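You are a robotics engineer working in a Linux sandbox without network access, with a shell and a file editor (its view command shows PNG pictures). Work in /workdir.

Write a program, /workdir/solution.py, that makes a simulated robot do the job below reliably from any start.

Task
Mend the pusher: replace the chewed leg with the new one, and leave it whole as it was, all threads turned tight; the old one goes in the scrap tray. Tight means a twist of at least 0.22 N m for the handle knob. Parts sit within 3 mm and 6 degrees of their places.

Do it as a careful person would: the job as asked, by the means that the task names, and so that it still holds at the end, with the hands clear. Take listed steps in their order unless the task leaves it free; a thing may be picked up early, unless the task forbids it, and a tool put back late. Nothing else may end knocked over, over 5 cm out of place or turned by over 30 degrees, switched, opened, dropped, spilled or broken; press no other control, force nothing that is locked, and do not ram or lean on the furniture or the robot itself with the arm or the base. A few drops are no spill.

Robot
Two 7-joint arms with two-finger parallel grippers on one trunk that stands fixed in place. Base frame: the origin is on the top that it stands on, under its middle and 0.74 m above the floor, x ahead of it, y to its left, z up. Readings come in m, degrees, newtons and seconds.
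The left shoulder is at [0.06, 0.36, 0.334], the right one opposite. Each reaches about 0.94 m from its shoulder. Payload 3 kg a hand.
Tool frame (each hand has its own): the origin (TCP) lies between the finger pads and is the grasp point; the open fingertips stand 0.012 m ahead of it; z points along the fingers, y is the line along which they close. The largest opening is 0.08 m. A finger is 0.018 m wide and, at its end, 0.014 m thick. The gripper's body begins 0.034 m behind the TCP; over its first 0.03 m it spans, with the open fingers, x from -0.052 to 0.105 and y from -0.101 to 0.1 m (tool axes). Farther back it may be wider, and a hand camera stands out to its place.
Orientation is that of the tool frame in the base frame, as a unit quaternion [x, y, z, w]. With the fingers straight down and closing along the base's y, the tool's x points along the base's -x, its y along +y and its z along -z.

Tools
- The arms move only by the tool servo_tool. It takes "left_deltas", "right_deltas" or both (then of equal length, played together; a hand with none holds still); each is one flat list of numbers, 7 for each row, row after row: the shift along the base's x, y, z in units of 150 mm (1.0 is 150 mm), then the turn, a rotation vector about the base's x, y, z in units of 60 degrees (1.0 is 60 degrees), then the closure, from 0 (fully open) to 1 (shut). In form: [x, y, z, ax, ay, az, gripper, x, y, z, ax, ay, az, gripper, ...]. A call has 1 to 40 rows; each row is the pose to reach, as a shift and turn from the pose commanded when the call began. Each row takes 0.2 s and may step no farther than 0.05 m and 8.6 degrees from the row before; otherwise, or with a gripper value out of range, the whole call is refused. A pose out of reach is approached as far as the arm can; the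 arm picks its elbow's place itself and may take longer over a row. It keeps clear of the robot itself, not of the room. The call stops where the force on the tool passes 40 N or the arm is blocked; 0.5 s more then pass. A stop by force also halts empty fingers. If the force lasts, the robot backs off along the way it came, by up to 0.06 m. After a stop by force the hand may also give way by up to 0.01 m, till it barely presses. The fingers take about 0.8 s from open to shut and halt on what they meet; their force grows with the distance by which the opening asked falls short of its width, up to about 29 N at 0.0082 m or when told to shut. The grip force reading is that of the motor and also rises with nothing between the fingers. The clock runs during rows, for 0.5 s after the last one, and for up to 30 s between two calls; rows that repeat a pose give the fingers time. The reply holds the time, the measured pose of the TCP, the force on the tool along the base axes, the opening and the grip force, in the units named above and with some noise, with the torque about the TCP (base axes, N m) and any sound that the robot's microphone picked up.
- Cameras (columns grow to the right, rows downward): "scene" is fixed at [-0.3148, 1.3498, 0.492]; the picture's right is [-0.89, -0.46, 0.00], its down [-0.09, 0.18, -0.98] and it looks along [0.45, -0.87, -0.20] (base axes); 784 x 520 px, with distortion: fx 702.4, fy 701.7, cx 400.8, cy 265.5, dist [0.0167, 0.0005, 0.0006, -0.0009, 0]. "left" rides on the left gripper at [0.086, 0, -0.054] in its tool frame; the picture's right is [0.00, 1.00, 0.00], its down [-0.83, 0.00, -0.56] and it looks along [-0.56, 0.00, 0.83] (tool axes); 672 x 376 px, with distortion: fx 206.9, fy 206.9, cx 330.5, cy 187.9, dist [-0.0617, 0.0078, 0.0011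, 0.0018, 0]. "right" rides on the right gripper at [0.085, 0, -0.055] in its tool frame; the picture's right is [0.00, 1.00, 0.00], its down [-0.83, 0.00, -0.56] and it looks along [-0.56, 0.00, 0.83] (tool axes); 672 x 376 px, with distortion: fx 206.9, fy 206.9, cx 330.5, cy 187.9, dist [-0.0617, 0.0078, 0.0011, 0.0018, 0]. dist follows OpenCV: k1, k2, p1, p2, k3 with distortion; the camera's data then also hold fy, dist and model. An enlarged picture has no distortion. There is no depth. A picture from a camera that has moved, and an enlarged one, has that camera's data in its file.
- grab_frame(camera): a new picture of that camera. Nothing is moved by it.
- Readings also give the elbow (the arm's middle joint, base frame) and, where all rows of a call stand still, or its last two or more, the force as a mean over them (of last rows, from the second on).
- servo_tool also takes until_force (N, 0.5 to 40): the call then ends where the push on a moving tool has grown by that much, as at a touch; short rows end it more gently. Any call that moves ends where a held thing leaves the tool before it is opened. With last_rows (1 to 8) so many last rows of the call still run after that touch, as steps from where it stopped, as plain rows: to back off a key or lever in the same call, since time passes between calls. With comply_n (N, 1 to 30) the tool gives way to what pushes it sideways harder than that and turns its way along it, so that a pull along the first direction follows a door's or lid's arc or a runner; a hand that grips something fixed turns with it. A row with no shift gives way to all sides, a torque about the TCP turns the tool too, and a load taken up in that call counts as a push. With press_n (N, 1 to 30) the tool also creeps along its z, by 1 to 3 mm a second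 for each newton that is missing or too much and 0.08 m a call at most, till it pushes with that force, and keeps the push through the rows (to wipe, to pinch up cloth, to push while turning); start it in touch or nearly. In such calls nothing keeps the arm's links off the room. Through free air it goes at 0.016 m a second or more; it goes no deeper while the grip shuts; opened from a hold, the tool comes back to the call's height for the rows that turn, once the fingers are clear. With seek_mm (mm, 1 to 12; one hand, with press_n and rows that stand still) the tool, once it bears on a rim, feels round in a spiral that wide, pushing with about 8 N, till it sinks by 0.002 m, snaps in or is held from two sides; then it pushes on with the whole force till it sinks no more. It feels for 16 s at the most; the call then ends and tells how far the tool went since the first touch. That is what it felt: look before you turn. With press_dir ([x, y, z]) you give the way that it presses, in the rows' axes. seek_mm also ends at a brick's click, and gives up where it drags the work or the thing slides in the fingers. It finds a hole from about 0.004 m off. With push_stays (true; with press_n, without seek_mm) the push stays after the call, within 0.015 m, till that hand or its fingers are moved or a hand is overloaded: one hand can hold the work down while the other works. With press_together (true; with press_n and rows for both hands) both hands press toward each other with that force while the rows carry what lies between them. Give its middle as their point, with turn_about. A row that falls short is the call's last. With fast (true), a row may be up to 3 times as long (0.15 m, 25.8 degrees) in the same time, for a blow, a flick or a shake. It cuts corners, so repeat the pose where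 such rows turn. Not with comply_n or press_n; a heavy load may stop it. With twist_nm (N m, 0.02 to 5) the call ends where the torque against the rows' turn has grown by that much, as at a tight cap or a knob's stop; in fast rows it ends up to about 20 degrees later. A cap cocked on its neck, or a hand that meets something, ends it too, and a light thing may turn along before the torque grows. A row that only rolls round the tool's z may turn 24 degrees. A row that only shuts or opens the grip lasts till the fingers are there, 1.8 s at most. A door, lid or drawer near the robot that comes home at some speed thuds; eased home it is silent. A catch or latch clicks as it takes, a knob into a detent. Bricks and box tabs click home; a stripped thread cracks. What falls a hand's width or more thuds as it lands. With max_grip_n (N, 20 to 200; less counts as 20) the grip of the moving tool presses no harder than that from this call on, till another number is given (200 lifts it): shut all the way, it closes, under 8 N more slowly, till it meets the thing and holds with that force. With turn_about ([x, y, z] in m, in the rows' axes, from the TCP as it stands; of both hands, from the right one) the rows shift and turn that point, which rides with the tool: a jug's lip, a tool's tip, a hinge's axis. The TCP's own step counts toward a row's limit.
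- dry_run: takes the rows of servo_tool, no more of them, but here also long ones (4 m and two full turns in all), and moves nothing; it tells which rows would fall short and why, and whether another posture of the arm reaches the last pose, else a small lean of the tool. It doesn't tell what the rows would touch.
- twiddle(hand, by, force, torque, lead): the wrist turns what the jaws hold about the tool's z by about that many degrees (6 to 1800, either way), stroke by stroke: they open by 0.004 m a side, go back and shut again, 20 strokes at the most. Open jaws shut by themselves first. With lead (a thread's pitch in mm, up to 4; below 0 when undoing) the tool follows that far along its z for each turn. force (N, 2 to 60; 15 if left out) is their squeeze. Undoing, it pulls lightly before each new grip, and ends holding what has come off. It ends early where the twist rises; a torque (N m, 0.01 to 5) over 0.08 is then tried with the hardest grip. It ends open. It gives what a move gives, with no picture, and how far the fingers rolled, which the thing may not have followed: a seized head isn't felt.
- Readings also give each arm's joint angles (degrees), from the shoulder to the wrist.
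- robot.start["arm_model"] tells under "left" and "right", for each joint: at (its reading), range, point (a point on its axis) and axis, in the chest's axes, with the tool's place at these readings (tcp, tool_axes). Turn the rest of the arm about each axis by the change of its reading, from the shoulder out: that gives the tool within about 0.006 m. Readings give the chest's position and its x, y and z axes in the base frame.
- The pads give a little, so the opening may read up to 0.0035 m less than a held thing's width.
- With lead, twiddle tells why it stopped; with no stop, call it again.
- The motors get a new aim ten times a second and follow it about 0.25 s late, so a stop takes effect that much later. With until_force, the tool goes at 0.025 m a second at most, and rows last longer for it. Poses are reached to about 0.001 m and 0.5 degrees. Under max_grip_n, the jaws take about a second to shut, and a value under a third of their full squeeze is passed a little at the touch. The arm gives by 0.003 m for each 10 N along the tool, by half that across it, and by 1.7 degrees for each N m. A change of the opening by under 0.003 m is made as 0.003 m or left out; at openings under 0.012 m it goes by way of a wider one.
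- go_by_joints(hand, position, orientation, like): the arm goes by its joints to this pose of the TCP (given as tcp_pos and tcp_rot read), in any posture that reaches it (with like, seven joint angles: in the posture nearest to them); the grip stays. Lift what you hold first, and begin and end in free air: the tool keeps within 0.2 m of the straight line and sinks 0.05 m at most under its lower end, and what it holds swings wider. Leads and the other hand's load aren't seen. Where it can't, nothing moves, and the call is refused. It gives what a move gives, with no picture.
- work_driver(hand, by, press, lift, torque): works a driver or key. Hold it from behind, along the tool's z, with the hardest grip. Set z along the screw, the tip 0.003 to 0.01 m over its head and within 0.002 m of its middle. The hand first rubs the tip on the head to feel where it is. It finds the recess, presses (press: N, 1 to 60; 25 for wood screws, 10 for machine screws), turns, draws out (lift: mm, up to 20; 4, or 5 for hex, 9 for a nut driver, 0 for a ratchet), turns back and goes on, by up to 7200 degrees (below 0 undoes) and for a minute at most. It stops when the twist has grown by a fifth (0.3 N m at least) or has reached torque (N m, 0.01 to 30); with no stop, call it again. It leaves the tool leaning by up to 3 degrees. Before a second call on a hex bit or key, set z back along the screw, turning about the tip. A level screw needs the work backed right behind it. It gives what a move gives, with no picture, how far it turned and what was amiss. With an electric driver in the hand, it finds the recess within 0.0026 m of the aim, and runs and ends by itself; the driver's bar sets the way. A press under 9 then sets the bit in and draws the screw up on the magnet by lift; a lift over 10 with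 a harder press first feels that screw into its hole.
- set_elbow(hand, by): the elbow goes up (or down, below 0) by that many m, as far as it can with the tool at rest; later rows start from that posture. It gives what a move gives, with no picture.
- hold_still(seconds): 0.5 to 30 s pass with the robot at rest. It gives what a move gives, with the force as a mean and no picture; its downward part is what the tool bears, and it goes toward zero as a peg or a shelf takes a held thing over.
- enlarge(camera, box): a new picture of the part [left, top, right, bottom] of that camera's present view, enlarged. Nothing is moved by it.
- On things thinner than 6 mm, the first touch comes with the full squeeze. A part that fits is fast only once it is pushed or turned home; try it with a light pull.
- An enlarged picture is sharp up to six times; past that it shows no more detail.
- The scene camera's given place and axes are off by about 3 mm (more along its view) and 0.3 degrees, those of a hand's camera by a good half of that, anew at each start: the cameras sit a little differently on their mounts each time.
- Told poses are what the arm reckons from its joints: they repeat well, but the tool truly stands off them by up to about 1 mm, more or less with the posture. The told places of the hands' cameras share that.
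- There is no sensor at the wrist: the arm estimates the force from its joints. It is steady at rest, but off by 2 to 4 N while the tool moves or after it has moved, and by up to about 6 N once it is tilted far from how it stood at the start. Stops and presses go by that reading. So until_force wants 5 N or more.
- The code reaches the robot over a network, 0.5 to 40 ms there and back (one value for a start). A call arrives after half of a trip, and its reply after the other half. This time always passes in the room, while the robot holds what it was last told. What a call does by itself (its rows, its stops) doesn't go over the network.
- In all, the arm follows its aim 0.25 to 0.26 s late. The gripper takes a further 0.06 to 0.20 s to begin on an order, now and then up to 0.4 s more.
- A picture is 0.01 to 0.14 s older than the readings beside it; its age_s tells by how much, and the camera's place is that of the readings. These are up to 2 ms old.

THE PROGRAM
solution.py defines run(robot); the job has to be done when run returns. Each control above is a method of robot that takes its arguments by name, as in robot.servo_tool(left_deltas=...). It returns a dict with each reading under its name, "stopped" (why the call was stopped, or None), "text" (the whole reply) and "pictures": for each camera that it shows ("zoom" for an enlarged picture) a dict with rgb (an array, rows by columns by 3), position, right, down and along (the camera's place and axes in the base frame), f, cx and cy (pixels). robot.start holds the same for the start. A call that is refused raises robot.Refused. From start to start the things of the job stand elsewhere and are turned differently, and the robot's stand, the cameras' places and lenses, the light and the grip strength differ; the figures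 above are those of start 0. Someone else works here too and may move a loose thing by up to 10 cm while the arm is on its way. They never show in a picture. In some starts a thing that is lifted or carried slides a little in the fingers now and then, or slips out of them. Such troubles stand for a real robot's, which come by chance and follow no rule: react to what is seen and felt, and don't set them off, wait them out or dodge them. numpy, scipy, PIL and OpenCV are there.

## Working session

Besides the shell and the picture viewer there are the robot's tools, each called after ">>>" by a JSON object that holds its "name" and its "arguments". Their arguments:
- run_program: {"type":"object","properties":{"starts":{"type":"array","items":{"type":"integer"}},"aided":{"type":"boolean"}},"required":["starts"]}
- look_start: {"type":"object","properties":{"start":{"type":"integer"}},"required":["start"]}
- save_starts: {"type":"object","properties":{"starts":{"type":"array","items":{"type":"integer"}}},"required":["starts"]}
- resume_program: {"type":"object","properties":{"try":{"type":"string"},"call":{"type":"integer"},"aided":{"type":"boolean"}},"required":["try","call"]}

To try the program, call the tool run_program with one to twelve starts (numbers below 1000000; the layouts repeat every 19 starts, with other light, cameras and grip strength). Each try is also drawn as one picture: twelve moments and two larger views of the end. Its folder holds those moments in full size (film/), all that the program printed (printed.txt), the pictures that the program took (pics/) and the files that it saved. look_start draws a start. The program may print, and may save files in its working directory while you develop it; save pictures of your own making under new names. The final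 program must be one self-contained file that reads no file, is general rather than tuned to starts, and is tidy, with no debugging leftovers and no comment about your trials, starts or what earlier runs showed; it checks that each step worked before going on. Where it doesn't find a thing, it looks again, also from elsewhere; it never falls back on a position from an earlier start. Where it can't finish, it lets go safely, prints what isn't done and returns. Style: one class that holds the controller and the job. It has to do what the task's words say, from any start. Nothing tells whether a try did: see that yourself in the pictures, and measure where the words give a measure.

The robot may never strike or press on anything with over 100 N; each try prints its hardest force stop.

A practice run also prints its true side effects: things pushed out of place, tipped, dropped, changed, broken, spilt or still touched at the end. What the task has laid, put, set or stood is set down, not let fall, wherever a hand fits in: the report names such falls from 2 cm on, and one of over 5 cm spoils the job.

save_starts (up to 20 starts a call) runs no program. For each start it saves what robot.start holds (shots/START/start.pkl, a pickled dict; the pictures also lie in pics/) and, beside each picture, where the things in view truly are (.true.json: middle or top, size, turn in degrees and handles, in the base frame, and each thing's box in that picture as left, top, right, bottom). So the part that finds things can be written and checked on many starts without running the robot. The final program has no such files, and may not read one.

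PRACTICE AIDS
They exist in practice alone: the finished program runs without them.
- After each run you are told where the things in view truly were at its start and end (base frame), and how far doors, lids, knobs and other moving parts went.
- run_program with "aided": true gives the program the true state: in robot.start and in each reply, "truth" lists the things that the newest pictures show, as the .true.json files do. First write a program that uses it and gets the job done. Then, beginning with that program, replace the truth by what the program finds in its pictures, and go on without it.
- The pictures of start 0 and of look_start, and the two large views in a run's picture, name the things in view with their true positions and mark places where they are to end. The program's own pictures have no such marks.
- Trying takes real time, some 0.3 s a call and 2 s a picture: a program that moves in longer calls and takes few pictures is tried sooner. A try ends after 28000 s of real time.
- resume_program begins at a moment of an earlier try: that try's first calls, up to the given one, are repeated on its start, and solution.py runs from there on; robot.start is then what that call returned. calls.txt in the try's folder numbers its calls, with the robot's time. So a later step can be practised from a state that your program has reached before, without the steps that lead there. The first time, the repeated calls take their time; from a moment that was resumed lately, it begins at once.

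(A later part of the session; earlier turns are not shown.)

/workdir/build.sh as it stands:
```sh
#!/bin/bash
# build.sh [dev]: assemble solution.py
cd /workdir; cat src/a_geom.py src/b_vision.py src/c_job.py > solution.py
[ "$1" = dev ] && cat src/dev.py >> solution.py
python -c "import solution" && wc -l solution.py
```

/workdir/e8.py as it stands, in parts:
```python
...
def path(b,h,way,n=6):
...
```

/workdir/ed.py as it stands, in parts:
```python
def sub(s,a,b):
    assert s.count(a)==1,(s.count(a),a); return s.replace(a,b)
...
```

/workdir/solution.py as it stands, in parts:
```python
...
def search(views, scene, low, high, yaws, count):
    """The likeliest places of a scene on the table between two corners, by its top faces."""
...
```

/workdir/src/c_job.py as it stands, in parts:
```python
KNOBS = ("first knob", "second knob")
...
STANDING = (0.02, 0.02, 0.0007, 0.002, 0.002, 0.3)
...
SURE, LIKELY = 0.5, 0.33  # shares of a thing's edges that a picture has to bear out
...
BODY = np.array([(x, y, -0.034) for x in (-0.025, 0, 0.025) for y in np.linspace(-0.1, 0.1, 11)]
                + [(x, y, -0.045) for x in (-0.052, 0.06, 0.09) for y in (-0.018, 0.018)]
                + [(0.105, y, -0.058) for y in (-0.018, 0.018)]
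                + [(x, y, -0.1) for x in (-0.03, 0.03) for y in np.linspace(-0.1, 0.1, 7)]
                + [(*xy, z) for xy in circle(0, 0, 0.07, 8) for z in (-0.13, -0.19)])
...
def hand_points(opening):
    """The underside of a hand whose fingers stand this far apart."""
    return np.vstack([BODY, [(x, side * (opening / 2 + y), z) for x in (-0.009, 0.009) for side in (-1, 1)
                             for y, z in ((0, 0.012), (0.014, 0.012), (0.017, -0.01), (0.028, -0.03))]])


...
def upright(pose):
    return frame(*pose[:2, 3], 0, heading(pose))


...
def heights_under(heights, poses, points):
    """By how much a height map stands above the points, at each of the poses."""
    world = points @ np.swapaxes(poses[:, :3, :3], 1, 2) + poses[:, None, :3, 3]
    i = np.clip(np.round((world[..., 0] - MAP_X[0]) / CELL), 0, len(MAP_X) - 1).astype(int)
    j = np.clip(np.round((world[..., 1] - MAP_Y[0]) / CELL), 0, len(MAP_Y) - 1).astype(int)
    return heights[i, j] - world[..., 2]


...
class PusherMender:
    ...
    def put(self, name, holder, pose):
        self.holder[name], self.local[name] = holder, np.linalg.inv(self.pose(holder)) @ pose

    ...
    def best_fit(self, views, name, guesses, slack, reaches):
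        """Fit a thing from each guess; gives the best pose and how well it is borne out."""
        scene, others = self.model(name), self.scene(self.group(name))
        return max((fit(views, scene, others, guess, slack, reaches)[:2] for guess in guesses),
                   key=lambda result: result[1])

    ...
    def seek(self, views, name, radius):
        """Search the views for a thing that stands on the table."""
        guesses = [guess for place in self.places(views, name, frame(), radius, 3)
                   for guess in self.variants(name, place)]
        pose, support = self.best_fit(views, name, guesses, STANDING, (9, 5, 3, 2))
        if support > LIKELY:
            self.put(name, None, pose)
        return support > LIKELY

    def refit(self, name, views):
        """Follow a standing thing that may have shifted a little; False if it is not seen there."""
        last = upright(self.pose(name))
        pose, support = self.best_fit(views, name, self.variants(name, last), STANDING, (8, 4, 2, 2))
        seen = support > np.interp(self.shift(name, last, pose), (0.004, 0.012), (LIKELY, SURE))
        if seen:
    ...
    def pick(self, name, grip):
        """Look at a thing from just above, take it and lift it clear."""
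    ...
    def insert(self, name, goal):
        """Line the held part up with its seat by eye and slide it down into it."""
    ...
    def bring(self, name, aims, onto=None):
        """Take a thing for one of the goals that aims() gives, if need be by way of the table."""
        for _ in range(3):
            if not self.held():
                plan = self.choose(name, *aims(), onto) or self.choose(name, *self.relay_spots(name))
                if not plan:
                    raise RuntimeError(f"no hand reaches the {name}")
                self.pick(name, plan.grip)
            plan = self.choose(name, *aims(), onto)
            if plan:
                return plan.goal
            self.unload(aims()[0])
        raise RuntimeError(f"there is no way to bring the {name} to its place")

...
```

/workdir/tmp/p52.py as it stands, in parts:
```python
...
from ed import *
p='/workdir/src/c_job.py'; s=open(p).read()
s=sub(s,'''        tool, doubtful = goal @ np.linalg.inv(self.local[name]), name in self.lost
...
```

```bash
cd /workdir && cat src/a_geom.py src/b_vision.py
```

```text
"""Mend the pusher: swap its chewed leg for the new one and screw it together again."""

from contextlib import suppress
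from itertools import product
from types import SimpleNamespace

import cv2
import numpy as np
from scipy import ndimage
from scipy.spatial import ConvexHull
from scipy.spatial.transform import Rotation

HANDS = ("left", "right")
OTHER = {"left": "right", "right": "left"}
SIDE = {"left": 1, "right": -1}
DOWN = np.diag([1.0, -1.0, -1.0, 1.0])  # turns an upright frame into a tool with its fingers down

# Colours, as bounds on log(red / green), log(green / blue), log(red) and the first less the
# second, each against the table's; and how gently a colour's likeness fades at its bounds.
TABLE, ORANGE, LIGHT_WOOD, DARK_WOOD, BLACK, RED, GREY, BRASS = range(8)
COLOURS = np.array([
    [(-0.09, -0.12, -1.3, -9.00), (0.12, 0.16, 9.0, 0.07)],
    [(0.33, 0.22, -1.4, -9.00), (0.80, 9.00, 9.0, 9.00)],
    [(0.13, -0.06, -1.1, 0.00), (0.42, 0.36, 9.0, 9.00)],
    [(0.01, -0.22, -1.7, 0.07), (0.45, 0.22, 9.0, 9.00)],
    [(-9.00, -9.00, -9.0, -9.00), (0.08, 0.02, -0.6, 9.00)],
    [(0.42, -9.00, -9.0, -9.00), (9.00, 0.08, 9.0, 9.00)],
    [(-9.00, -9.00, -0.9, -9.00), (0.02, -0.10, 9.0, 9.00)],
    [(-0.14, 0.05, -0.9, -9.00), (0.25, 9.00, 9.0, 9.00)]], np.float32)
FADE = np.array([0.06, 0.1, 0.3, 0.06], np.float32)

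# Maps of the table are indexed [x, y].
CELL = 0.005
MAP_X, MAP_Y = np.arange(-0.2, 0.85, CELL), np.arange(-0.8, 0.8, CELL)
GRID = np.stack(np.meshgrid(MAP_X, MAP_Y, [0.0], indexing="ij"), axis=-1)[:, :, 0]


def frame(x=0.0, y=0.0, z=0.0, yaw=0.0):
    """The 4 x 4 pose at (x, y, z), turned by yaw degrees about the vertical; or an array of them."""
    x, y, z, yaw = np.broadcast_arrays(x, y, z, np.radians(yaw))
    pose = np.zeros(x.shape + (4, 4)) + np.eye(4)
    pose[..., :3, 3] = np.stack([x, y, z], axis=-1)
    pose[..., 0, 0] = pose[..., 1, 1] = np.cos(yaw)
    pose[..., 1, 0], pose[..., 0, 1] = np.sin(yaw), -np.sin(yaw)
    return pose


def nudge(step):
    """The pose that shifts by step[:3] and turns by the rotation vector step[3:]."""
    pose = np.eye(4)
    pose[:3, :3] = Rotation.from_rotvec(step[3:]).as_matrix()
    pose[:3, 3] = step[:3]
    return pose


def offset(origin, pose):
    """The step that leads from origin to pose, in the axes of origin."""
    between = np.linalg.inv(origin) @ pose
    return np.r_[between[:3, 3], Rotation.from_matrix(between[:3, :3]).as_rotvec()]


def carry(pose, points):
    return points @ pose[:3, :3].T + pose[:3, 3]


def azimuth(vector):
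    return np.degrees(np.arctan2(vector[..., 1], vector[..., 0]))


def heading(pose):
    return azimuth(pose[..., :3, 0])


def tilt(pose):
    return np.degrees(np.arccos(np.clip(pose[2, 2], -1, 1)))


def rolled(degrees):
    return nudge([0, 0, 0, np.radians(degrees), 0, 0])


def wrap(angle, low=-180.0):
    return (angle - low) % 360 + low


def solid(corners, colour):
    """A convex piece, from its corners in mm: its face planes, and spots along its edges."""
    corners = np.array(corners, float) / 1000
    hull = ConvexHull(corners)
    spots, ways = [], []
    for face, neighbours in enumerate(hull.neighbors):
        for other in neighbours:
            if other > face and hull.equations[face, :3] @ hull.equations[other, :3] < 0.99999:
                a, b = corners[np.intersect1d(hull.simplices[face], hull.simplices[other])]
                length = np.linalg.norm(b - a)
                count = int(np.ceil(length / (0.004 if length > 0.05 else 0.0025)))
                spots += [a + (b - a) * (i + 0.5) / count for i in range(count)]
                ways += [(b - a) / length] * count
    return SimpleNamespace(corners=corners, planes=np.unique(hull.equations.round(7), axis=0),
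                           spots=np.array(spots), ways=np.array(ways), colour=colour)


def prism(outline, bottom, top, colour):
    return solid([(x, y, z) for x, y in outline for z in (bottom, top)], colour)


def block(xs, ys, zs, colour):
    return prism([(x, y) for x in xs for y in ys], *zs, colour)


def circle(x, y, radius, sides=12):
    radius *= 2 / (1 + np.cos(np.pi / sides))
    return [(x + radius * np.cos(a), y + radius * np.sin(a))
            for a in np.arange(sides) * 2 * np.pi / sides]


def finger_shape(gap):
    """The hand in its tool frame, a little oversize, with the fingers this far apart."""
    inner = 500 * gap - 2
    fingers = [solid([(x, side * (inner + y), z) for x in (-12, 12)
                      for y, z in ((0, 14), (18, 14), (18, -8), (0, -8))]
                     + [(x, side * (inner + y), -36) for x in (-14, 14) for y in (8, 34)], GREY)
               for side in (-1, 1)]
    return fingers + [block((-40, 24), (-105, 105), (-50, -31), GREY)]


# Each part stands on z = 0 of its own frame, with x along its length. Sizes are in mm.
LEG = ([block((-110, 110), (-6.5, 6.5), (2, 43), ORANGE),
        block((-105, 105), (-4, 4), (0, 2), BLACK)]
       + [prism([(x - 8, 6.4), (x + 8, 6.4), (x + 11, 16.3), (x - 11, 16.3)], 8, 28.1, ORANGE)
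          for x in (-45, 45)])
CHEWED_LEG = LEG + [solid([(x, y, z) for y in (-6.7, -6.4) for x, z in (
    (-99, 2), (-99, 15), (-80, 21), (-30, 25), (30, 26), (58, 22), (85, 15), (85, 2))], BLACK)]
SOLE = ([block((-120, 120), (-16, 16), (0, 28), TABLE)]
        + [solid([(*xy, z) for radius, z in ((3.8, 46), (3.8, 76), (2.8, 77))
                  for xy in circle(x, 0, radius)], GREY) for x in (-98, 98)])
RISER = [block((-119.8, 119.8), (-15, 15), (0, 26), DARK_WOOD)]
HANDLE = [block((-119.8, 119.8), (-15, 15), (0, 10), LIGHT_WOOD)] + [
    solid([(x, y, z) for x, z in outline for y in (-10.5, 10.5)], LIGHT_WOOD) for outline in (
        [(-50.5, 54), (-46, 68), (-34, 75.5), (34, 75.5), (46, 68), (50.5, 54)],
        [(-54, 9), (-50.5, 55), (-35, 55), (-38, 9)],
        [(54, 9), (50.5, 55), (35, 55), (38, 9)],
        [(-50, 9), (-50, 21), (50, 21), (50, 9)])]
KNOB = [prism(circle(0, 0, 10.3), 0.3, 12, BLACK),
        *(prism(circle(0, 0, 6.1), z, z + 0.5, BRASS) for z in (0, 24.5))] + [
    prism([(r * np.cos(np.radians(lobe + a)), r * np.sin(np.radians(lobe + a)))
           for r, a in ((0, 0), (13.7, -36), (17, -8), (17.4, 0), (17, 8), (13.7, 36))],
          11, 24.3, BLACK) for lobe in range(0, 360, 72)]
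TRAY = [block((-132, 132), (-40, 40), (0, 4), RED)] + [
    prism([(sx * x, sy * y) for x, y in outline for sx in xs for sy in ys], 0, 30, RED)
    for side in (-1, 1) for outline, xs, ys in (
        ([(132, 39.5), (128.5, 42.5)], (-1, 1), [side]),
        ([(135, 36), (133, 40.5), (132, 40.5)], [side], (-1, 1)))]

SHAPES = {"sole": SOLE, "good leg": LEG, "old leg": CHEWED_LEG, "new leg": LEG, "riser": RISER,
          "handle": HANDLE, "first knob": KNOB, "second knob": KNOB, "tray": TRAY}
# Where each part belongs, in the frame of the sole.
SEATS = {"sole": frame(), "good leg": frame(y=0.0225, yaw=180), "old leg": frame(y=-0.0225),
         "new leg": frame(y=-0.0225), "riser": frame(z=0.028), "handle": frame(z=0.054),
         "first knob": frame(x=-0.098, z=0.064), "second knob": frame(x=0.098, z=0.064)}


def spots_on(shape):
    return np.vstack([piece.spots for piece in shape])


def grounded(shape, pose):
    """The pose at the height where the shape just touches the table."""
    return frame(z=-min(carry(pose, piece.corners)[:, 2].min() for piece in shape)) @ pose


def within(shape, points, margin):
    return np.any([(points @ piece.planes[:, :3].T + piece.planes[:, 3]).max(axis=1) < margin
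                   for piece in shape], axis=0)


def cast(scene, origins, rays):
    """For each ray: how far off it first meets a (shape, pose) of the scene, and what colour."""
    depth, colour = np.full(len(rays), np.inf), np.full(len(rays), TABLE)
    for shape, pose in scene:
        start, way = carry(np.linalg.inv(pose), origins), rays @ pose[:3, :3]
        for piece in shape:
            rate = way @ piece.planes[:, :3].T + 1e-12
            reach = -(start @ piece.planes[:, :3].T + piece.planes[:, 3]) / rate
            enter = np.where(rate < 0, reach, -np.inf).max(axis=1)
            leave = np.where(rate > 0, reach, np.inf).min(axis=1)
            first = (0 < enter) & (enter < leave) & (enter < depth)
            depth[first], colour[first] = enter[first], piece.colour
    return depth, colour


def project(view, points):
    """The pixels of points in a view; what lies behind or far beside it lands off the picture."""
    seen = (points - view.camera[:3, 3]) @ view.camera[:3, :3]
    x, y = np.moveaxis(seen[..., :2] / np.maximum(seen[..., 2:], 1e-4), -1, 0).clip(-2.5, 2.5)
    k1, k2, p1, p2, k3 = view.distortion
    r = x * x + y * y
    gain = 1 + r * (k1 + r * (k2 + r * k3))
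    bent = np.stack([x * gain + 2 * p1 * x * y + p2 * (r + 2 * x * x),
                     y * gain + 2 * p2 * x * y + p1 * (r + 2 * y * y)], axis=-1)
    return bent * view.focus + view.centre


def sample(image, pixels):
    """The image's values at a 2-d array of pixels; zero off the picture."""
    return cv2.remap(image, pixels.astype(np.float32), None, cv2.INTER_LINEAR)


def log_colour(rgb):
    red, green, blue = np.moveaxis(np.log(rgb + 8), -1, 0)
    return np.stack([red - green, green - blue, red, red - 2 * green + blue], axis=-1)


def likeness(view, rgb, colour):
    """How well, from 0 to 1, colours out of a view match a material."""
    shade = log_colour(rgb) - view.table
    inside = np.minimum(shade - COLOURS[colour, 0], COLOURS[colour, 1] - shade)
    return np.clip(0.5 + inside / FADE, 0, 1).min(axis=-1)


def make_view(picture, tool, gap, mount):
    """A hand camera's picture with its corrected pose, the table's colour and the hand masked."""
    camera = np.eye(4)
    camera[:3] = np.transpose([picture[key] for key in ("right", "down", "along", "position")])
    rgb = cv2.GaussianBlur(picture["rgb"].astype(np.float32), (0, 0), 0.6)
    shade = log_colour(rgb[::2, ::2]).reshape(-1, 4)
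    table = np.array([0.19, 0.28, 5.0, -0.09])
    for spread in ((0.13, 0.14, 0.8, 0.12), (0.05, 0.07, 0.8, 0.06)):
        near = (abs(shade - table) < spread).all(axis=1)
        table = np.median(shade[near], axis=0) if near.any() else table
    view = SimpleNamespace(camera=camera @ mount, rgb=rgb, table=table,
                           distortion=picture.get("dist", np.zeros(5)),
                           focus=np.array([picture["f"], picture.get("fy", picture["f"])]),
                           centre=np.array([picture["cx"], picture["cy"]]),
                           clear=np.ones(rgb.shape[:2], np.float32))
    return masked(view, [(finger_shape(gap), tool)])


def masked(view, scene, margin=0):
    """The view without what the scene covers in it, and so many pixels around that."""
    clear = np.ones_like(view.clear)
    for shape, pose in scene:
        for piece in shape:
            outline = project(view, carry(pose, np.vstack([piece.corners, piece.spots])))
            cv2.fillConvexPoly(clear, cv2.convexHull(outline.round().astype(np.int32)), 0)
    clear = view.clear * cv2.erode(clear, np.ones((2 * margin + 1,) * 2))
    return SimpleNamespace(**{**vars(view), "clear": clear})


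def evidence(views, points, colour):
    """For each view and each point of a grid: its likeness to a material, and if it is seen."""
    pixels = [project(view, points) for view in views]
    return (np.array([likeness(view, sample(view.rgb, at), colour)
                      for view, at in zip(views, pixels)]),
            np.array([sample(view.clear, at) > 0.99 for view, at in zip(views, pixels)]))


def unlike_table(views, points):
    """Where no view that sees a point of a grid shows plain table there, free of any edge."""
    match, seen = evidence(views, points, TABLE)
    contrast = [sample(cv2.morphologyEx(np.log(view.rgb[..., 1] + 8), cv2.MORPH_GRADIENT,
                                        np.ones((3, 3))), project(view, points)) for view in views]
    return seen.any(axis=0) & ~((match * seen > 0.5) & (np.array(contrast) < 0.12)).any(axis=0)


def top_view(scene, xs, ys):
    """The height and the colour of a scene seen from straight above, indexed [x, y]."""
    above = np.stack(np.meshgrid(xs, ys, [1.0], indexing="ij"), axis=-1).reshape(-1, 3)
    depth, colour = cast(scene, above, np.tile([0.0, 0.0, -1.0], (len(above), 1)))
    return np.maximum(1 - depth, 0).reshape(len(xs), -1), colour.reshape(len(xs), -1)


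def search(views, scene, low, high, yaws, count):
    """The likeliest places of a scene on the table between two corners, by its top faces."""
    cell = 0.003
    span = cell * np.arange(-52, 53)
    height, colour = top_view(scene, span, span)
    level = np.round(height / 0.012)
    xs, ys = (np.arange(a - 0.15, b + 0.15, cell) for a, b in zip(low, high))
    layers = []
    for tint, step in sorted(set(zip(colour[height > 0], level[height > 0]))):
        face = (colour == tint) & (level == step)
        if tint != TABLE and face.sum() > 60:
            rim = ndimage.binary_dilation(face, iterations=4) & (colour != tint)
            grid = np.stack(np.meshgrid(xs, ys, [height[face].mean()], indexing="ij"), axis=-1)
            match, seen = evidence(views, grid[:, :, 0], tint)
            agreed = ((match * seen).sum(axis=0) / (seen.sum(axis=0) + 0.5)) ** 2
            layers.append((np.float32(face / face.sum() - rim / rim.sum()), np.float32(agreed)))
    scores = np.zeros((len(yaws), len(xs), len(ys)), np.float32)
    for score, yaw in zip(scores, yaws):
        turn = cv2.getRotationMatrix2D((52, 52), yaw, 1)
        for stencil, match in layers:
            score += cv2.filter2D(match, -1, cv2.warpAffine(stencil, turn, stencil.shape))
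    scores = scores[:, 50:-50, 50:-50]
    places = []
    for _ in range(count):
        k, i, j = np.unravel_index(scores.argmax(), scores.shape)
        places.append(frame(xs[50 + i], ys[50 + j], 0, yaws[k]))
        scores[:, max(i - 6, 0):i + 7, max(j - 6, 0):j + 7] = -1
    return places


def search_fallen(views, shape, others, ceiling):
    """Likely poses of a shape that lies anyhow under a height map: its colours fill it in all views."""
    colours, rng = list({piece.colour for piece in shape} - {BRASS}), np.random.default_rng(0)
    grid = np.stack(np.meshgrid(MAP_X, MAP_Y, np.arange(0.0025, 0.15, CELL), indexing="ij"), axis=-1)
    free = grid[..., 2] < ceiling[..., None]
    points = grid[free]
    sheet = np.resize(points, (len(points) // 1000 + 1, 1000, 3))
    both = np.max([evidence(views, sheet, colour) for colour in colours], axis=0)
    match, seen = both.reshape(2, len(views), -1)[..., :len(points)]
    likely = (match * seen > 0.5).any(axis=0)
    for shown, view in zip(seen, views):
        eye = view.camera[:3, 3]
        depth, tint = cast(others, eye, points[likely] - eye)
        shown[likely] *= (depth > 1) & ~np.isin(tint, colours)
    filled = np.zeros(free.shape)
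    filled[free] = 1e-9 + likely * ((match * seen).sum(axis=0) / (seen.sum(axis=0) + 0.3)) ** 3

    spots = spots_on(shape)
    probes = rng.uniform(spots.min(axis=0) - 0.012, spots.max(axis=0) + 0.012, (4000, 3))
    probes = np.vstack([probes[within(shape, probes, 0)][:100],
                        probes[within(shape, probes, 0.012) & ~within(shape, probes, 0.005)][:100]])
    middle = probes[:100].mean(axis=0)

    def poses(trials):
        result = frame(*trials[:, :3].T)
        result[:, :3, :3] = Rotation.from_euler("xyz", trials[:, 3:], degrees=True).as_matrix()
        return result @ frame(*-middle)

    def score(trials):
        placed = poses(trials)
        cells = np.round((probes @ np.swapaxes(placed[:, :3, :3], 1, 2) + placed[:, None, :3, 3]
                          - grid[0, 0, 0]) / CELL).astype(int)
        value = filled.flat[np.ravel_multi_index(np.moveaxis(cells, -1, 0), free.shape, "clip")]
        value[cells[..., 2] < 0] = 0
        return value[:, :100].mean(axis=1) - 0.6 * value[:, 100:].mean(axis=1)

    found = []
    for roll in range(-180, 180, 45):
        for yaw in (0, 180):
            seeds = rng.choice(points, 1000, p=filled[free] / filled.sum())
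            trials = np.c_[seeds, rng.uniform((roll - 22, -15, yaw - 90), (roll + 22, 15, yaw + 90),
                                              (1000, 3))]
            for spread in np.geomspace(1, 0.1, 16):
                best = trials[np.argsort(-score(trials))[:int(4 + 50 * spread)]]
                trials = np.vstack([best, best[rng.integers(len(best), size=250)] + spread
                                    * rng.normal(0, (0.012, 0.012, 0.008, 10, 5, 10), (250, 6))])
            found.append(poses(best[:1])[0])
    return found


def model_edges(view, moving, others):
    """Spots on the moving shapes' edges where the view should show a change of colour."""
    pieces = [(piece, pose) for shape, pose in moving for piece in shape]
    spots = np.vstack([carry(pose, piece.spots) for piece, pose in pieces])
    ways = np.vstack([piece.ways @ pose[:3, :3].T for piece, pose in pieces])
    own = np.concatenate([np.full(len(piece.spots), piece.colour) for piece, _ in pieces])
    eye = view.camera[:3, 3]
    rays = spots - eye
    across = np.cross(rays, ways)
    distance = np.linalg.norm(rays, axis=1)
    keep = ((sample(view.clear, project(view, spots)[None])[0] > 0.99)
            & (np.linalg.norm(across, axis=1) > 0.3 * distance))
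    keep[keep] = cast(moving + others, eye, rays[keep])[0] > 1 - 0.0007 / distance[keep]
    spots, ways, own, rays, across = (a[keep] for a in (spots, ways, own, rays, across))
    across *= (distance[keep] / view.focus[0] / np.linalg.norm(across, axis=1))[:, None]
    far_a, a, b, far_b = (cast(moving + others, eye, rays + side * across)[1]
                          for side in (-1.8, -0.4, 0.4, 1.8))
    keep = (a != b) & (a == far_a) & (b == far_b) & ((a == own) | (b == own))
    return spots[keep], ways[keep], across[keep], a[keep], b[keep]


def measure_edges(view, moving, others, reach):
    """Seek each model edge in the picture, up to reach pixels across it.

    Gives the spots, the pixels that each moves across its edge per metre, the pixels by which
    the picture's edge lies off, and how clear that edge is, from 0 to 1.
    """
    spots, ways, across, before, after = model_edges(view, moving, others)
    if not len(spots):
        return np.zeros((0, 3)), np.zeros((0, 3)), np.zeros(0), np.zeros(0)
    pixels = project(view, spots)
    slope = np.stack([(project(view, spots + 1e-5 * axis) - pixels) / 1e-5
                      for axis in np.eye(3)], axis=-1)
    normal = np.einsum("nij,nj->ni", slope, ways)[:, ::-1] * [1, -1]
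    normal /= np.linalg.norm(normal, axis=1, keepdims=True)
    normal *= np.sign(np.einsum("ni,nij,nj->n", normal, slope, across))[:, None]
    steps = np.arange(-reach - 3, reach + 3.1, 0.5)
    line = pixels[:, None] + steps[:, None] * normal[:, None]
    rgb = sample(view.rgb, line)
    lean = likeness(view, rgb, after[:, None]) - likeness(view, rgb, before[:, None])
    jump = ndimage.correlate1d(lean, np.array([-1, -1, -1, -1, 0, 1, 1, 1, 1]) / 8, axis=1)
    change = np.linalg.norm(ndimage.correlate1d(np.log(rgb + 8), [-1, 0, 0, 0, 1], axis=1), axis=2)
    hidden = ndimage.minimum_filter1d(sample(view.clear, line), 7, axis=1) < 0.99
    merit = (jump + 0.5 * np.minimum(change, 0.5) - 0.2 * abs(steps) / reach - 9 * hidden)[:, 6:-6]
    rows, best = np.arange(len(spots))[:, None], merit.argmax(axis=1) + 6
    around = rgb[rows, best[:, None] + np.arange(-4, 5)]
    contrast = around[:, -1] - around[:, 0]
    share = (np.einsum("nkc,nc->nk", around - around[:, :1], contrast)
             / ((contrast ** 2).sum(axis=1, keepdims=True) + 1e-3))
    miss = steps[best] + 2.25 - 0.5 * share.clip(0, 1).sum(axis=1)
    strength = np.clip(2.5 * jump[rows[:, 0], best], 0, 1)
    shown = ~hidden[:, len(steps) // 2]
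    pull = np.einsum("ni,nij->nj", normal, slope)
    return spots[shown], pull[shown], miss[shown], strength[shown]


def motion_rows(spots, pull, pose):
    """How the spots move across their edges for a step in the axes of pose."""
    return np.hstack([pull @ pose[:3, :3], np.cross(spots - pose[:3, 3], pull) @ pose[:3, :3]])


def fit(views, scene, others, pose, slack, reaches, mount_slack=(1e-9,) * 6):
    """Move a scene from pose, as far as the slack of each axis allows, onto its pictured edges.

    Gives the pose, the share of edges found in the worst seen direction, and the correction
    of the camera's mount.
    """
    spread = np.r_[slack, mount_slack]
    step = np.zeros(12)
    for reach in reaches:
        here, mount = pose @ nudge(step[:6]), nudge(step[6:])
        moving = [(shape, here @ seat) for shape, seat in scene]
        rows, misses, strengths = [], [], []
        for view in views:
            view = SimpleNamespace(**{**vars(view), "camera": view.camera @ mount})
            spots, pull, miss, strength = measure_edges(view, moving, others, reach)
            rows.append(np.hstack([motion_rows(spots, pull, here),
                                   -motion_rows(spots, pull, view.camera)]) * spread)
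            misses.append(miss)
            strengths.append(strength)
        rows, miss, strength = np.vstack(rows), np.concatenate(misses), np.concatenate(strengths)
        change = np.zeros(12)
        for scale in np.geomspace(reach, max(0.5, reach / 6), 6):
            weight = 0.5 * strength / (1 + ((miss - rows @ change) / scale) ** 2)
            change = np.linalg.solve((rows.T * weight) @ rows + np.eye(12),
                                     (rows.T * weight) @ miss - step / spread)
        step += change * spread
    found = (strength > 0.5) & (abs(miss - rows @ change) < 1.2)
    telling = (rows[:, :2] / spread[:2]) ** 2
    telling /= telling.sum(axis=1, keepdims=True) + 1e-9
    support = ((found @ telling ** 2) / ((telling ** 2).sum(axis=0) + 1)).min()
    return pose @ nudge(step[:6]), support, nudge(step[6:])
```

```bash
cd /workdir && cp -r src tmp/src_053 && cat > tmp/p60.py <<'EOF'
import sys; sys.path.insert(0,'/workdir')
from ed import *
s=open('src/c_job.py').read()
s=sub(s,'''        pose, support = self.best_fit(views, name, guesses, STANDING, (9, 5, 3, 2))
        if support > LIKELY:
            self.put(name, None, pose)
        return support > LIKELY
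''','''        pose, support = self.best_fit(views, name, guesses, STANDING, (9, 5, 3, 2))
        # Off the bare table, other small dark things could pass for a knob.
        seen = support > LIKELY and (name not in KNOBS or self.on_bare_table(pose))
        if seen:
            self.put(name, None, pose)
        return seen

    def on_bare_table(self, pose):
        return heights_under(np.float32(self.bare), upright(pose)[None], np.zeros((1, 3)))[0, 0] > 0
''')
s=sub(s,'''                if not plan:
                    raise RuntimeError(f"no hand reaches the {name}")
                self.pick(name, plan.grip)''','''                if not plan:
                    self.lost.add(name)
                    raise RuntimeError(f"no hand reaches the {name}")
                self.pick(name, plan.grip)''')
s=sub(s,'''    """The underside of a hand whose fingers stand this far apart."""
    return np.vstack([BODY, [(x, side * (opening / 2 + y), z) for x in (-0.009, 0.009) for side in (-1, 1)
                             for y, z in ((0, 0.012), (0.014, 0.012), (0.017, -0.01), (0.028, -0.03))]])
''','''    """The underside of a hand whose fingers stand this far apart, and the way that they shut."""
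    finger = ((-0.005, 0.012), (0, 0.012), (0.014, 0.012), (0.017, -0.01), (0.028, -0.03))
    return np.vstack([BODY, [(x, side * (opening / 2 + y), z)
                             for x in (-0.009, 0.009) for side in (-1, 1) for y, z in finger]])
''')
open('src/c_job.py','w').write(s)
EOF
python tmp/p60.py && cat tmp/e13.py && cat src/dev.py && cat rl.sh lg.sh
```

```text
class Exp(Dev):
    P=0.45; plan=None; rng=None; done=()
    def take(s,name,local):
        super().take(name,local); s.plan=None
        if s.rng is None: s.rng=np.random.default_rng(int(abs(s.pose('sole')[0,3])*1e6))
        key=(name,s.task[:3])
        if key not in s.done and name!='sole':
            s.done+=(key,)
            if s.rng.random()<s.P: s.plan=[int(s.rng.choice([0,1,1,1,1,2])),s.rng.random()]
    def attempt(s,task,*a): s.task=task; return super().attempt(task,*a)
    def servo(s,poses,openings=None,**o):
        if s.plan and s.held() and not o and len(poses)>1:
            s.plan[0]-=1
            if s.plan[0]<0:
                name=s.held(); k=len(poses)-1 if len(poses)<8 and poses[-1][2,3]>poses[0][2,3] else int(s.plan[1]**1.5*len(poses)); s.plan=None
                P=poses[:k+1]; nx=[p for p in poses[k+1:k+3] if p[2,3]>P[-1][2,3]-0.001]; P=P+nx+[(P+nx)[-1]]*2
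                w=s.width; s.width=0
                Dev.servo(s,P,[0]*k+[w+0.008]*(len(P)-k)); s.width=w
                s.log('DROP',name,'z %.0f'%((P[k]@s.local[name])[2,3]*1000))
                return Dev.servo(s,P[-1:],[0])
        return Dev.servo(s,poses,openings,**o)
MENDER=Exp


# ======== development harness (not part of the final program) ========
import pickle, traceback, time, functools
np.set_printoptions(precision=4, suppress=True, linewidth=200)
TN={"sole":"pusher sole","good leg":"leg","new leg":"leg","old leg":"chewed leg","riser":"riser","handle":"pusher handle","first knob":"handle knob","second knob":"handle knob","tray":"scrap tray"}
TC={"sole":(0,0,0.0385),"good leg":(0,0.005,0.0215),"new leg":(0,0.005,0.0215),"old leg":(0,0.005,0.0215),"riser":(0,0,0.013),"handle":(0,0,0.038),"first knob":(0,0,0.0125),"second knob":(0,0,0.0125),"tray":(0,0,0.015)}
STOP=False
class Spy:
    def __init__(s,robot,log): s._r=robot; s._log=log; s.n=0; s.start=robot.start; s.Refused=robot.Refused; s.truth=None; s.pic=None
    def __getattr__(s,name):
        f=getattr(s._r,name)
        def g(**k):
            s.n+=1
            try: r=f(**k)
            except s._r.Refused as e: s._log('REFUSED',name,e); raise
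            if name=='dry_run':
                if 'fall short' in r['text']: s._log('dry:',r['text'][r['text'].find('(row'):][:150])
            elif name in('grab_frame','enlarge'): s.truth=r.get('truth'); s.pic=r['pictures']
            elif r.get('stopped'):
                h='left' if 'left_deltas' in k else 'right'
                s._log('stop:',r['stopped'][:70],np.array(r[h+'_tcp_pos']),'F',r[h+'_contact_force'],'Tz',r[h+'_ft_torque'][2])
            return r
        return g
class Dev(PusherMender):
    def __init__(s,robot):
        s.out=open('log.txt','w'); s.mv=open('moves.txt','w'); s.depth=0; s.shots=[]
        super().__init__(Spy(robot,s.log))
    def log(s,*a): print('%d %.0fs'%(s.robot.n,s.state['time_s']),' '*s.depth,*a,file=s.out,flush=True)
    def err(s,name,pose):
        T=[t for t in (s.robot.truth or []) if t['name']==TN[name]]
        if not T: return ''
        c=carry(pose,np.array(TC[name])); t=min(T,key=lambda t:np.linalg.norm(t['centre']-c))
        e=(c-t['centre'])@pose[:3,:3]*1000; m=72 if name in KNOBS else 180
        return 'err %.1f %.1f %.1f %.1f tilt %s'%(*e,(heading(pose)-t['yaw']+m/2)%m-m/2,t.get('tilt'))
    def look(s):
        v=super().look(); p=dict(s.robot.pic[s.hand]); p['rgb']=cv2.imencode('.png',np.ascontiguousarray(p['rgb']))[1]
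        p.update(call=s.robot.n,hand=s.hand,tool=s.tool(s.hand),gap=s.reading('finger_gap'),mount=s.mount[s.hand],truth=s.robot.truth,poses={n:s.pose(n) for n in s.holder},holder=dict(s.holder),fits=[])
        s.shots.append(p); return v
    def best_fit(s,views,name,guesses,slack,reaches):
        pose,sup=super().best_fit(views,name,guesses,slack,reaches); o=offset(s.pose(name),pose)
        if slack is FALLEN: return pose,sup
        s.log('fit %s/%s n%d sup %.2f d %.1f %.1f %.1f | %.1f %.1f %.1f'%(name,s.holder[name],len(guesses),sup,*o[:3]*1000,*np.degrees(o[3:])),s.err(name,pose))
        s.shots[-1]['fits'].append((name,pose,sup,slack,s.pose(name),{n:s.pose(n) for n in s.holder},s.group(name)))
        return pose,sup
    def servo(s,poses,openings=None,**o):
        a=s.aim[s.hand]; t0=s.state['time_s']
        try: return super().servo(poses,openings,**o)
        finally:
            t=s.tool(s.hand); e=offset(poses[-1],t); g=poses[-1]
            print('%d %.0fs %s n%d %.1fs'%(s.robot.n,s.state['time_s'],s.hand[0],len(poses),s.state['time_s']-t0),'to',g[:3,3],'%.1f'%heading(g),'err',np.round(e[:3]*1000,1),np.round(np.degrees(e[3:]),1),'gap',s.reading('finger_gap'),'F',s.reading('contact_force'),'Tz',s.reading('ft_torque')[2],'q',np.round(s.reading('joint angles')).astype(int),o,s.state['stopped'] or '',file=s.mv,flush=True)
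            if np.linalg.norm(e[:3])>0.004 and not o: print(s.state['text'][:600],file=s.mv,flush=True)
    def stroke(s,knob,facing,sense):
        u=s.unwound[knob]; r=super().stroke(knob,facing,sense)
        p=s.shots[-1]; f=p['fits'][-1]; o=offset(f[5]['sole']@SEATS[knob],f[1])
        s.log('< stroke %s u %.0f rise %.1f (%.1f) yaw %.1f turned %.0f %s gap %s'%(knob,u,o[2]*1000,u/288,np.degrees(o[5])%72,s.unwound[knob]-u,r,s.reading('finger_gap')))
        return r
    def locate(s,views,name,radius):
        ok=super().locate(views,name,radius); p=s.pose(name); s.shots[-1]['located']=(name,p,ok)
        s.log('located',name,ok,'at',np.round(1000*carry(np.linalg.inv(s.pose('sole'))@p,np.array(TC[name]))),'yaw %.0f tilt %.0f'%(wrap(heading(p)-heading(s.pose('sole'))),tilt(p)),s.err(name,p)); return ok
    def see_tipping(s,name,a,b):
        l=s.local[name]; r=super().see_tipping(name,a,b); T=[t for t in (s.robot.truth or []) if t['name']==TN[name]]
        s.tip='%.1f/%.1f/%s'%(np.degrees(offset(l,s.local[name])[4]),np.degrees(s.pose(name)[2,0]),'%.1f'%np.degrees((np.ptp(T[0]['foot_top_z'])-T[0]['size'][2])/0.24) if T else '')
        s.log('tipping',s.tip); return r
    def recover(s):
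        if STOP: raise ValueError('stop at first setback')
        super().recover()
    def save(s,tag):
        pickle.dump({k:getattr(s,k) for k in ('aim','opening','mount','parked','hand','holder','local','bare','clutter','unwound','taken','width','lost','home')},open('state_%d.pkl'%s.robot.n,'wb'))
def traced(name,args=True,res=False,q=False):
    f=getattr(Dev,name)
    @functools.wraps(f)
    def g(s,*a,**k):
        txt=' '.join(x for x in a if isinstance(x,str))
        if args: s.log('>',name,txt,s.hand[0])
        s.depth+=1
        try: r=f(s,*a,**k)
        except RuntimeError as e:
            if s.depth==1: s.log('SETBACK',e)
            raise
        finally: s.depth-=1
        if res: s.log('<',name,txt,('%s cost %.1f goal %s %.0f'%(s.hand,r.cost,r.goal[:2,3].round(3),heading(r.goal)) if hasattr(r,'cost') else np.round(np.array(r,float),4) if r is not None else None),*(['gap',s.reading('finger_gap'),s.reading('grip_force'),'z',s.tool(s.hand)[2,3],'q',np.round(s.reading('joint angles')).astype(int)] if q else []))
        return r
    setattr(Dev,name,g)
for n in ('survey','calibrate','unscrew','tighten','take_off','hunt','scrap','assemble','make_room','put_back','retrieve','drag','hand_over','take_fallen','overview','peek','unload','recover','insert','pick','set_down'): traced(n)
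for n in ('choose','scars','settled','find_studs','locate','reach_knob'): traced(n,False,True)
for n in ('lower','firm_turn','close_in'): traced(n,False,True,True)
MENDER=Dev
def run(robot):
    m=MENDER(robot); t=time.process_time()
    try: m.mend()
    except Exception: m.log(traceback.format_exc()); print('FAILED',traceback.format_exc()[-300:])
    m.log('end cpu %.0f'%(time.process_time()-t)); m.save('end')
    pickle.dump(m.shots,open('log.pkl','wb'))
#!/bin/bash
# rl.sh run from to : recovery-level trace
./lg.sh $1 ${2:-0} ${3:-99999} | grep -v "stroke\|fit \|< locate\|> hunt\|firm_turn\|> recover\|scars\|> peek\|> set_down\|> unload\|> retrieve\|> take_fallen\|touch \[" | sed 's/  */ /g; s/ q \[.*//; s/ z \(0\.[0-9][0-9][0-9]\)[0-9]*/ z\1/' | cut -c1-${W:-130}
#!/bin/bash
# lg.sh run from to : trace lines of calls from..to
grep -v "^ \|^Trace\|^$" /workdir/runs/$1/log.txt | awk -v a=${2:-0} -v b=${3:-99999} '$1>=a && $1<=b' | sed 's/ tilt 0$//; s/stopped in row \([0-9]*\) ([a-z]* hand): /r\1 /; s/the force on the tool changed by as[ a-z]*/touch /' | cut -c1-${W:-150}
```

```bash
cd /workdir && ./build.sh && python - <<'EOF'
import ast,re,collections
s=open('solution.py').read()
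print('max line',max(map(len,s.splitlines())))
t=ast.parse(s)
names=collections.Counter(re.findall(r'[A-Za-z_]\w*',s))
for n in ast.walk(t):
    if isinstance(n,(ast.FunctionDef,ast.ClassDef)) and names[n.name]<2: print('unused def',n.name)
    if isinstance(n,ast.Name) and isinstance(n.ctx,ast.Store) and names[n.id]<2: print('unused',n.id)
for f in ast.walk(t):
    if isinstance(f,ast.FunctionDef):
        st={n.id for n in ast.walk(f) if isinstance(n,ast.Name) and isinstance(n.ctx,ast.Store)}|{a.arg for a in f.args.args}
        ld={n.id for n in ast.walk(f) if isinstance(n,ast.Name) and isinstance(n.ctx,ast.Load)}
        u=st-ld-{'_','self'}
        if u: print(f.name,u)
print([l for l in s.splitlines() if re.search(r'start \d|trial|debug|truth|open\(',l) and 'trials' not in l])
EOF
cp solution.py tmp/final_054.py; cp -r src tmp/src_054
```

```text
1838 solution.py
max line 110
unused def run
unused def __init__
search {'score'}
scars {'shown'}
[]
```

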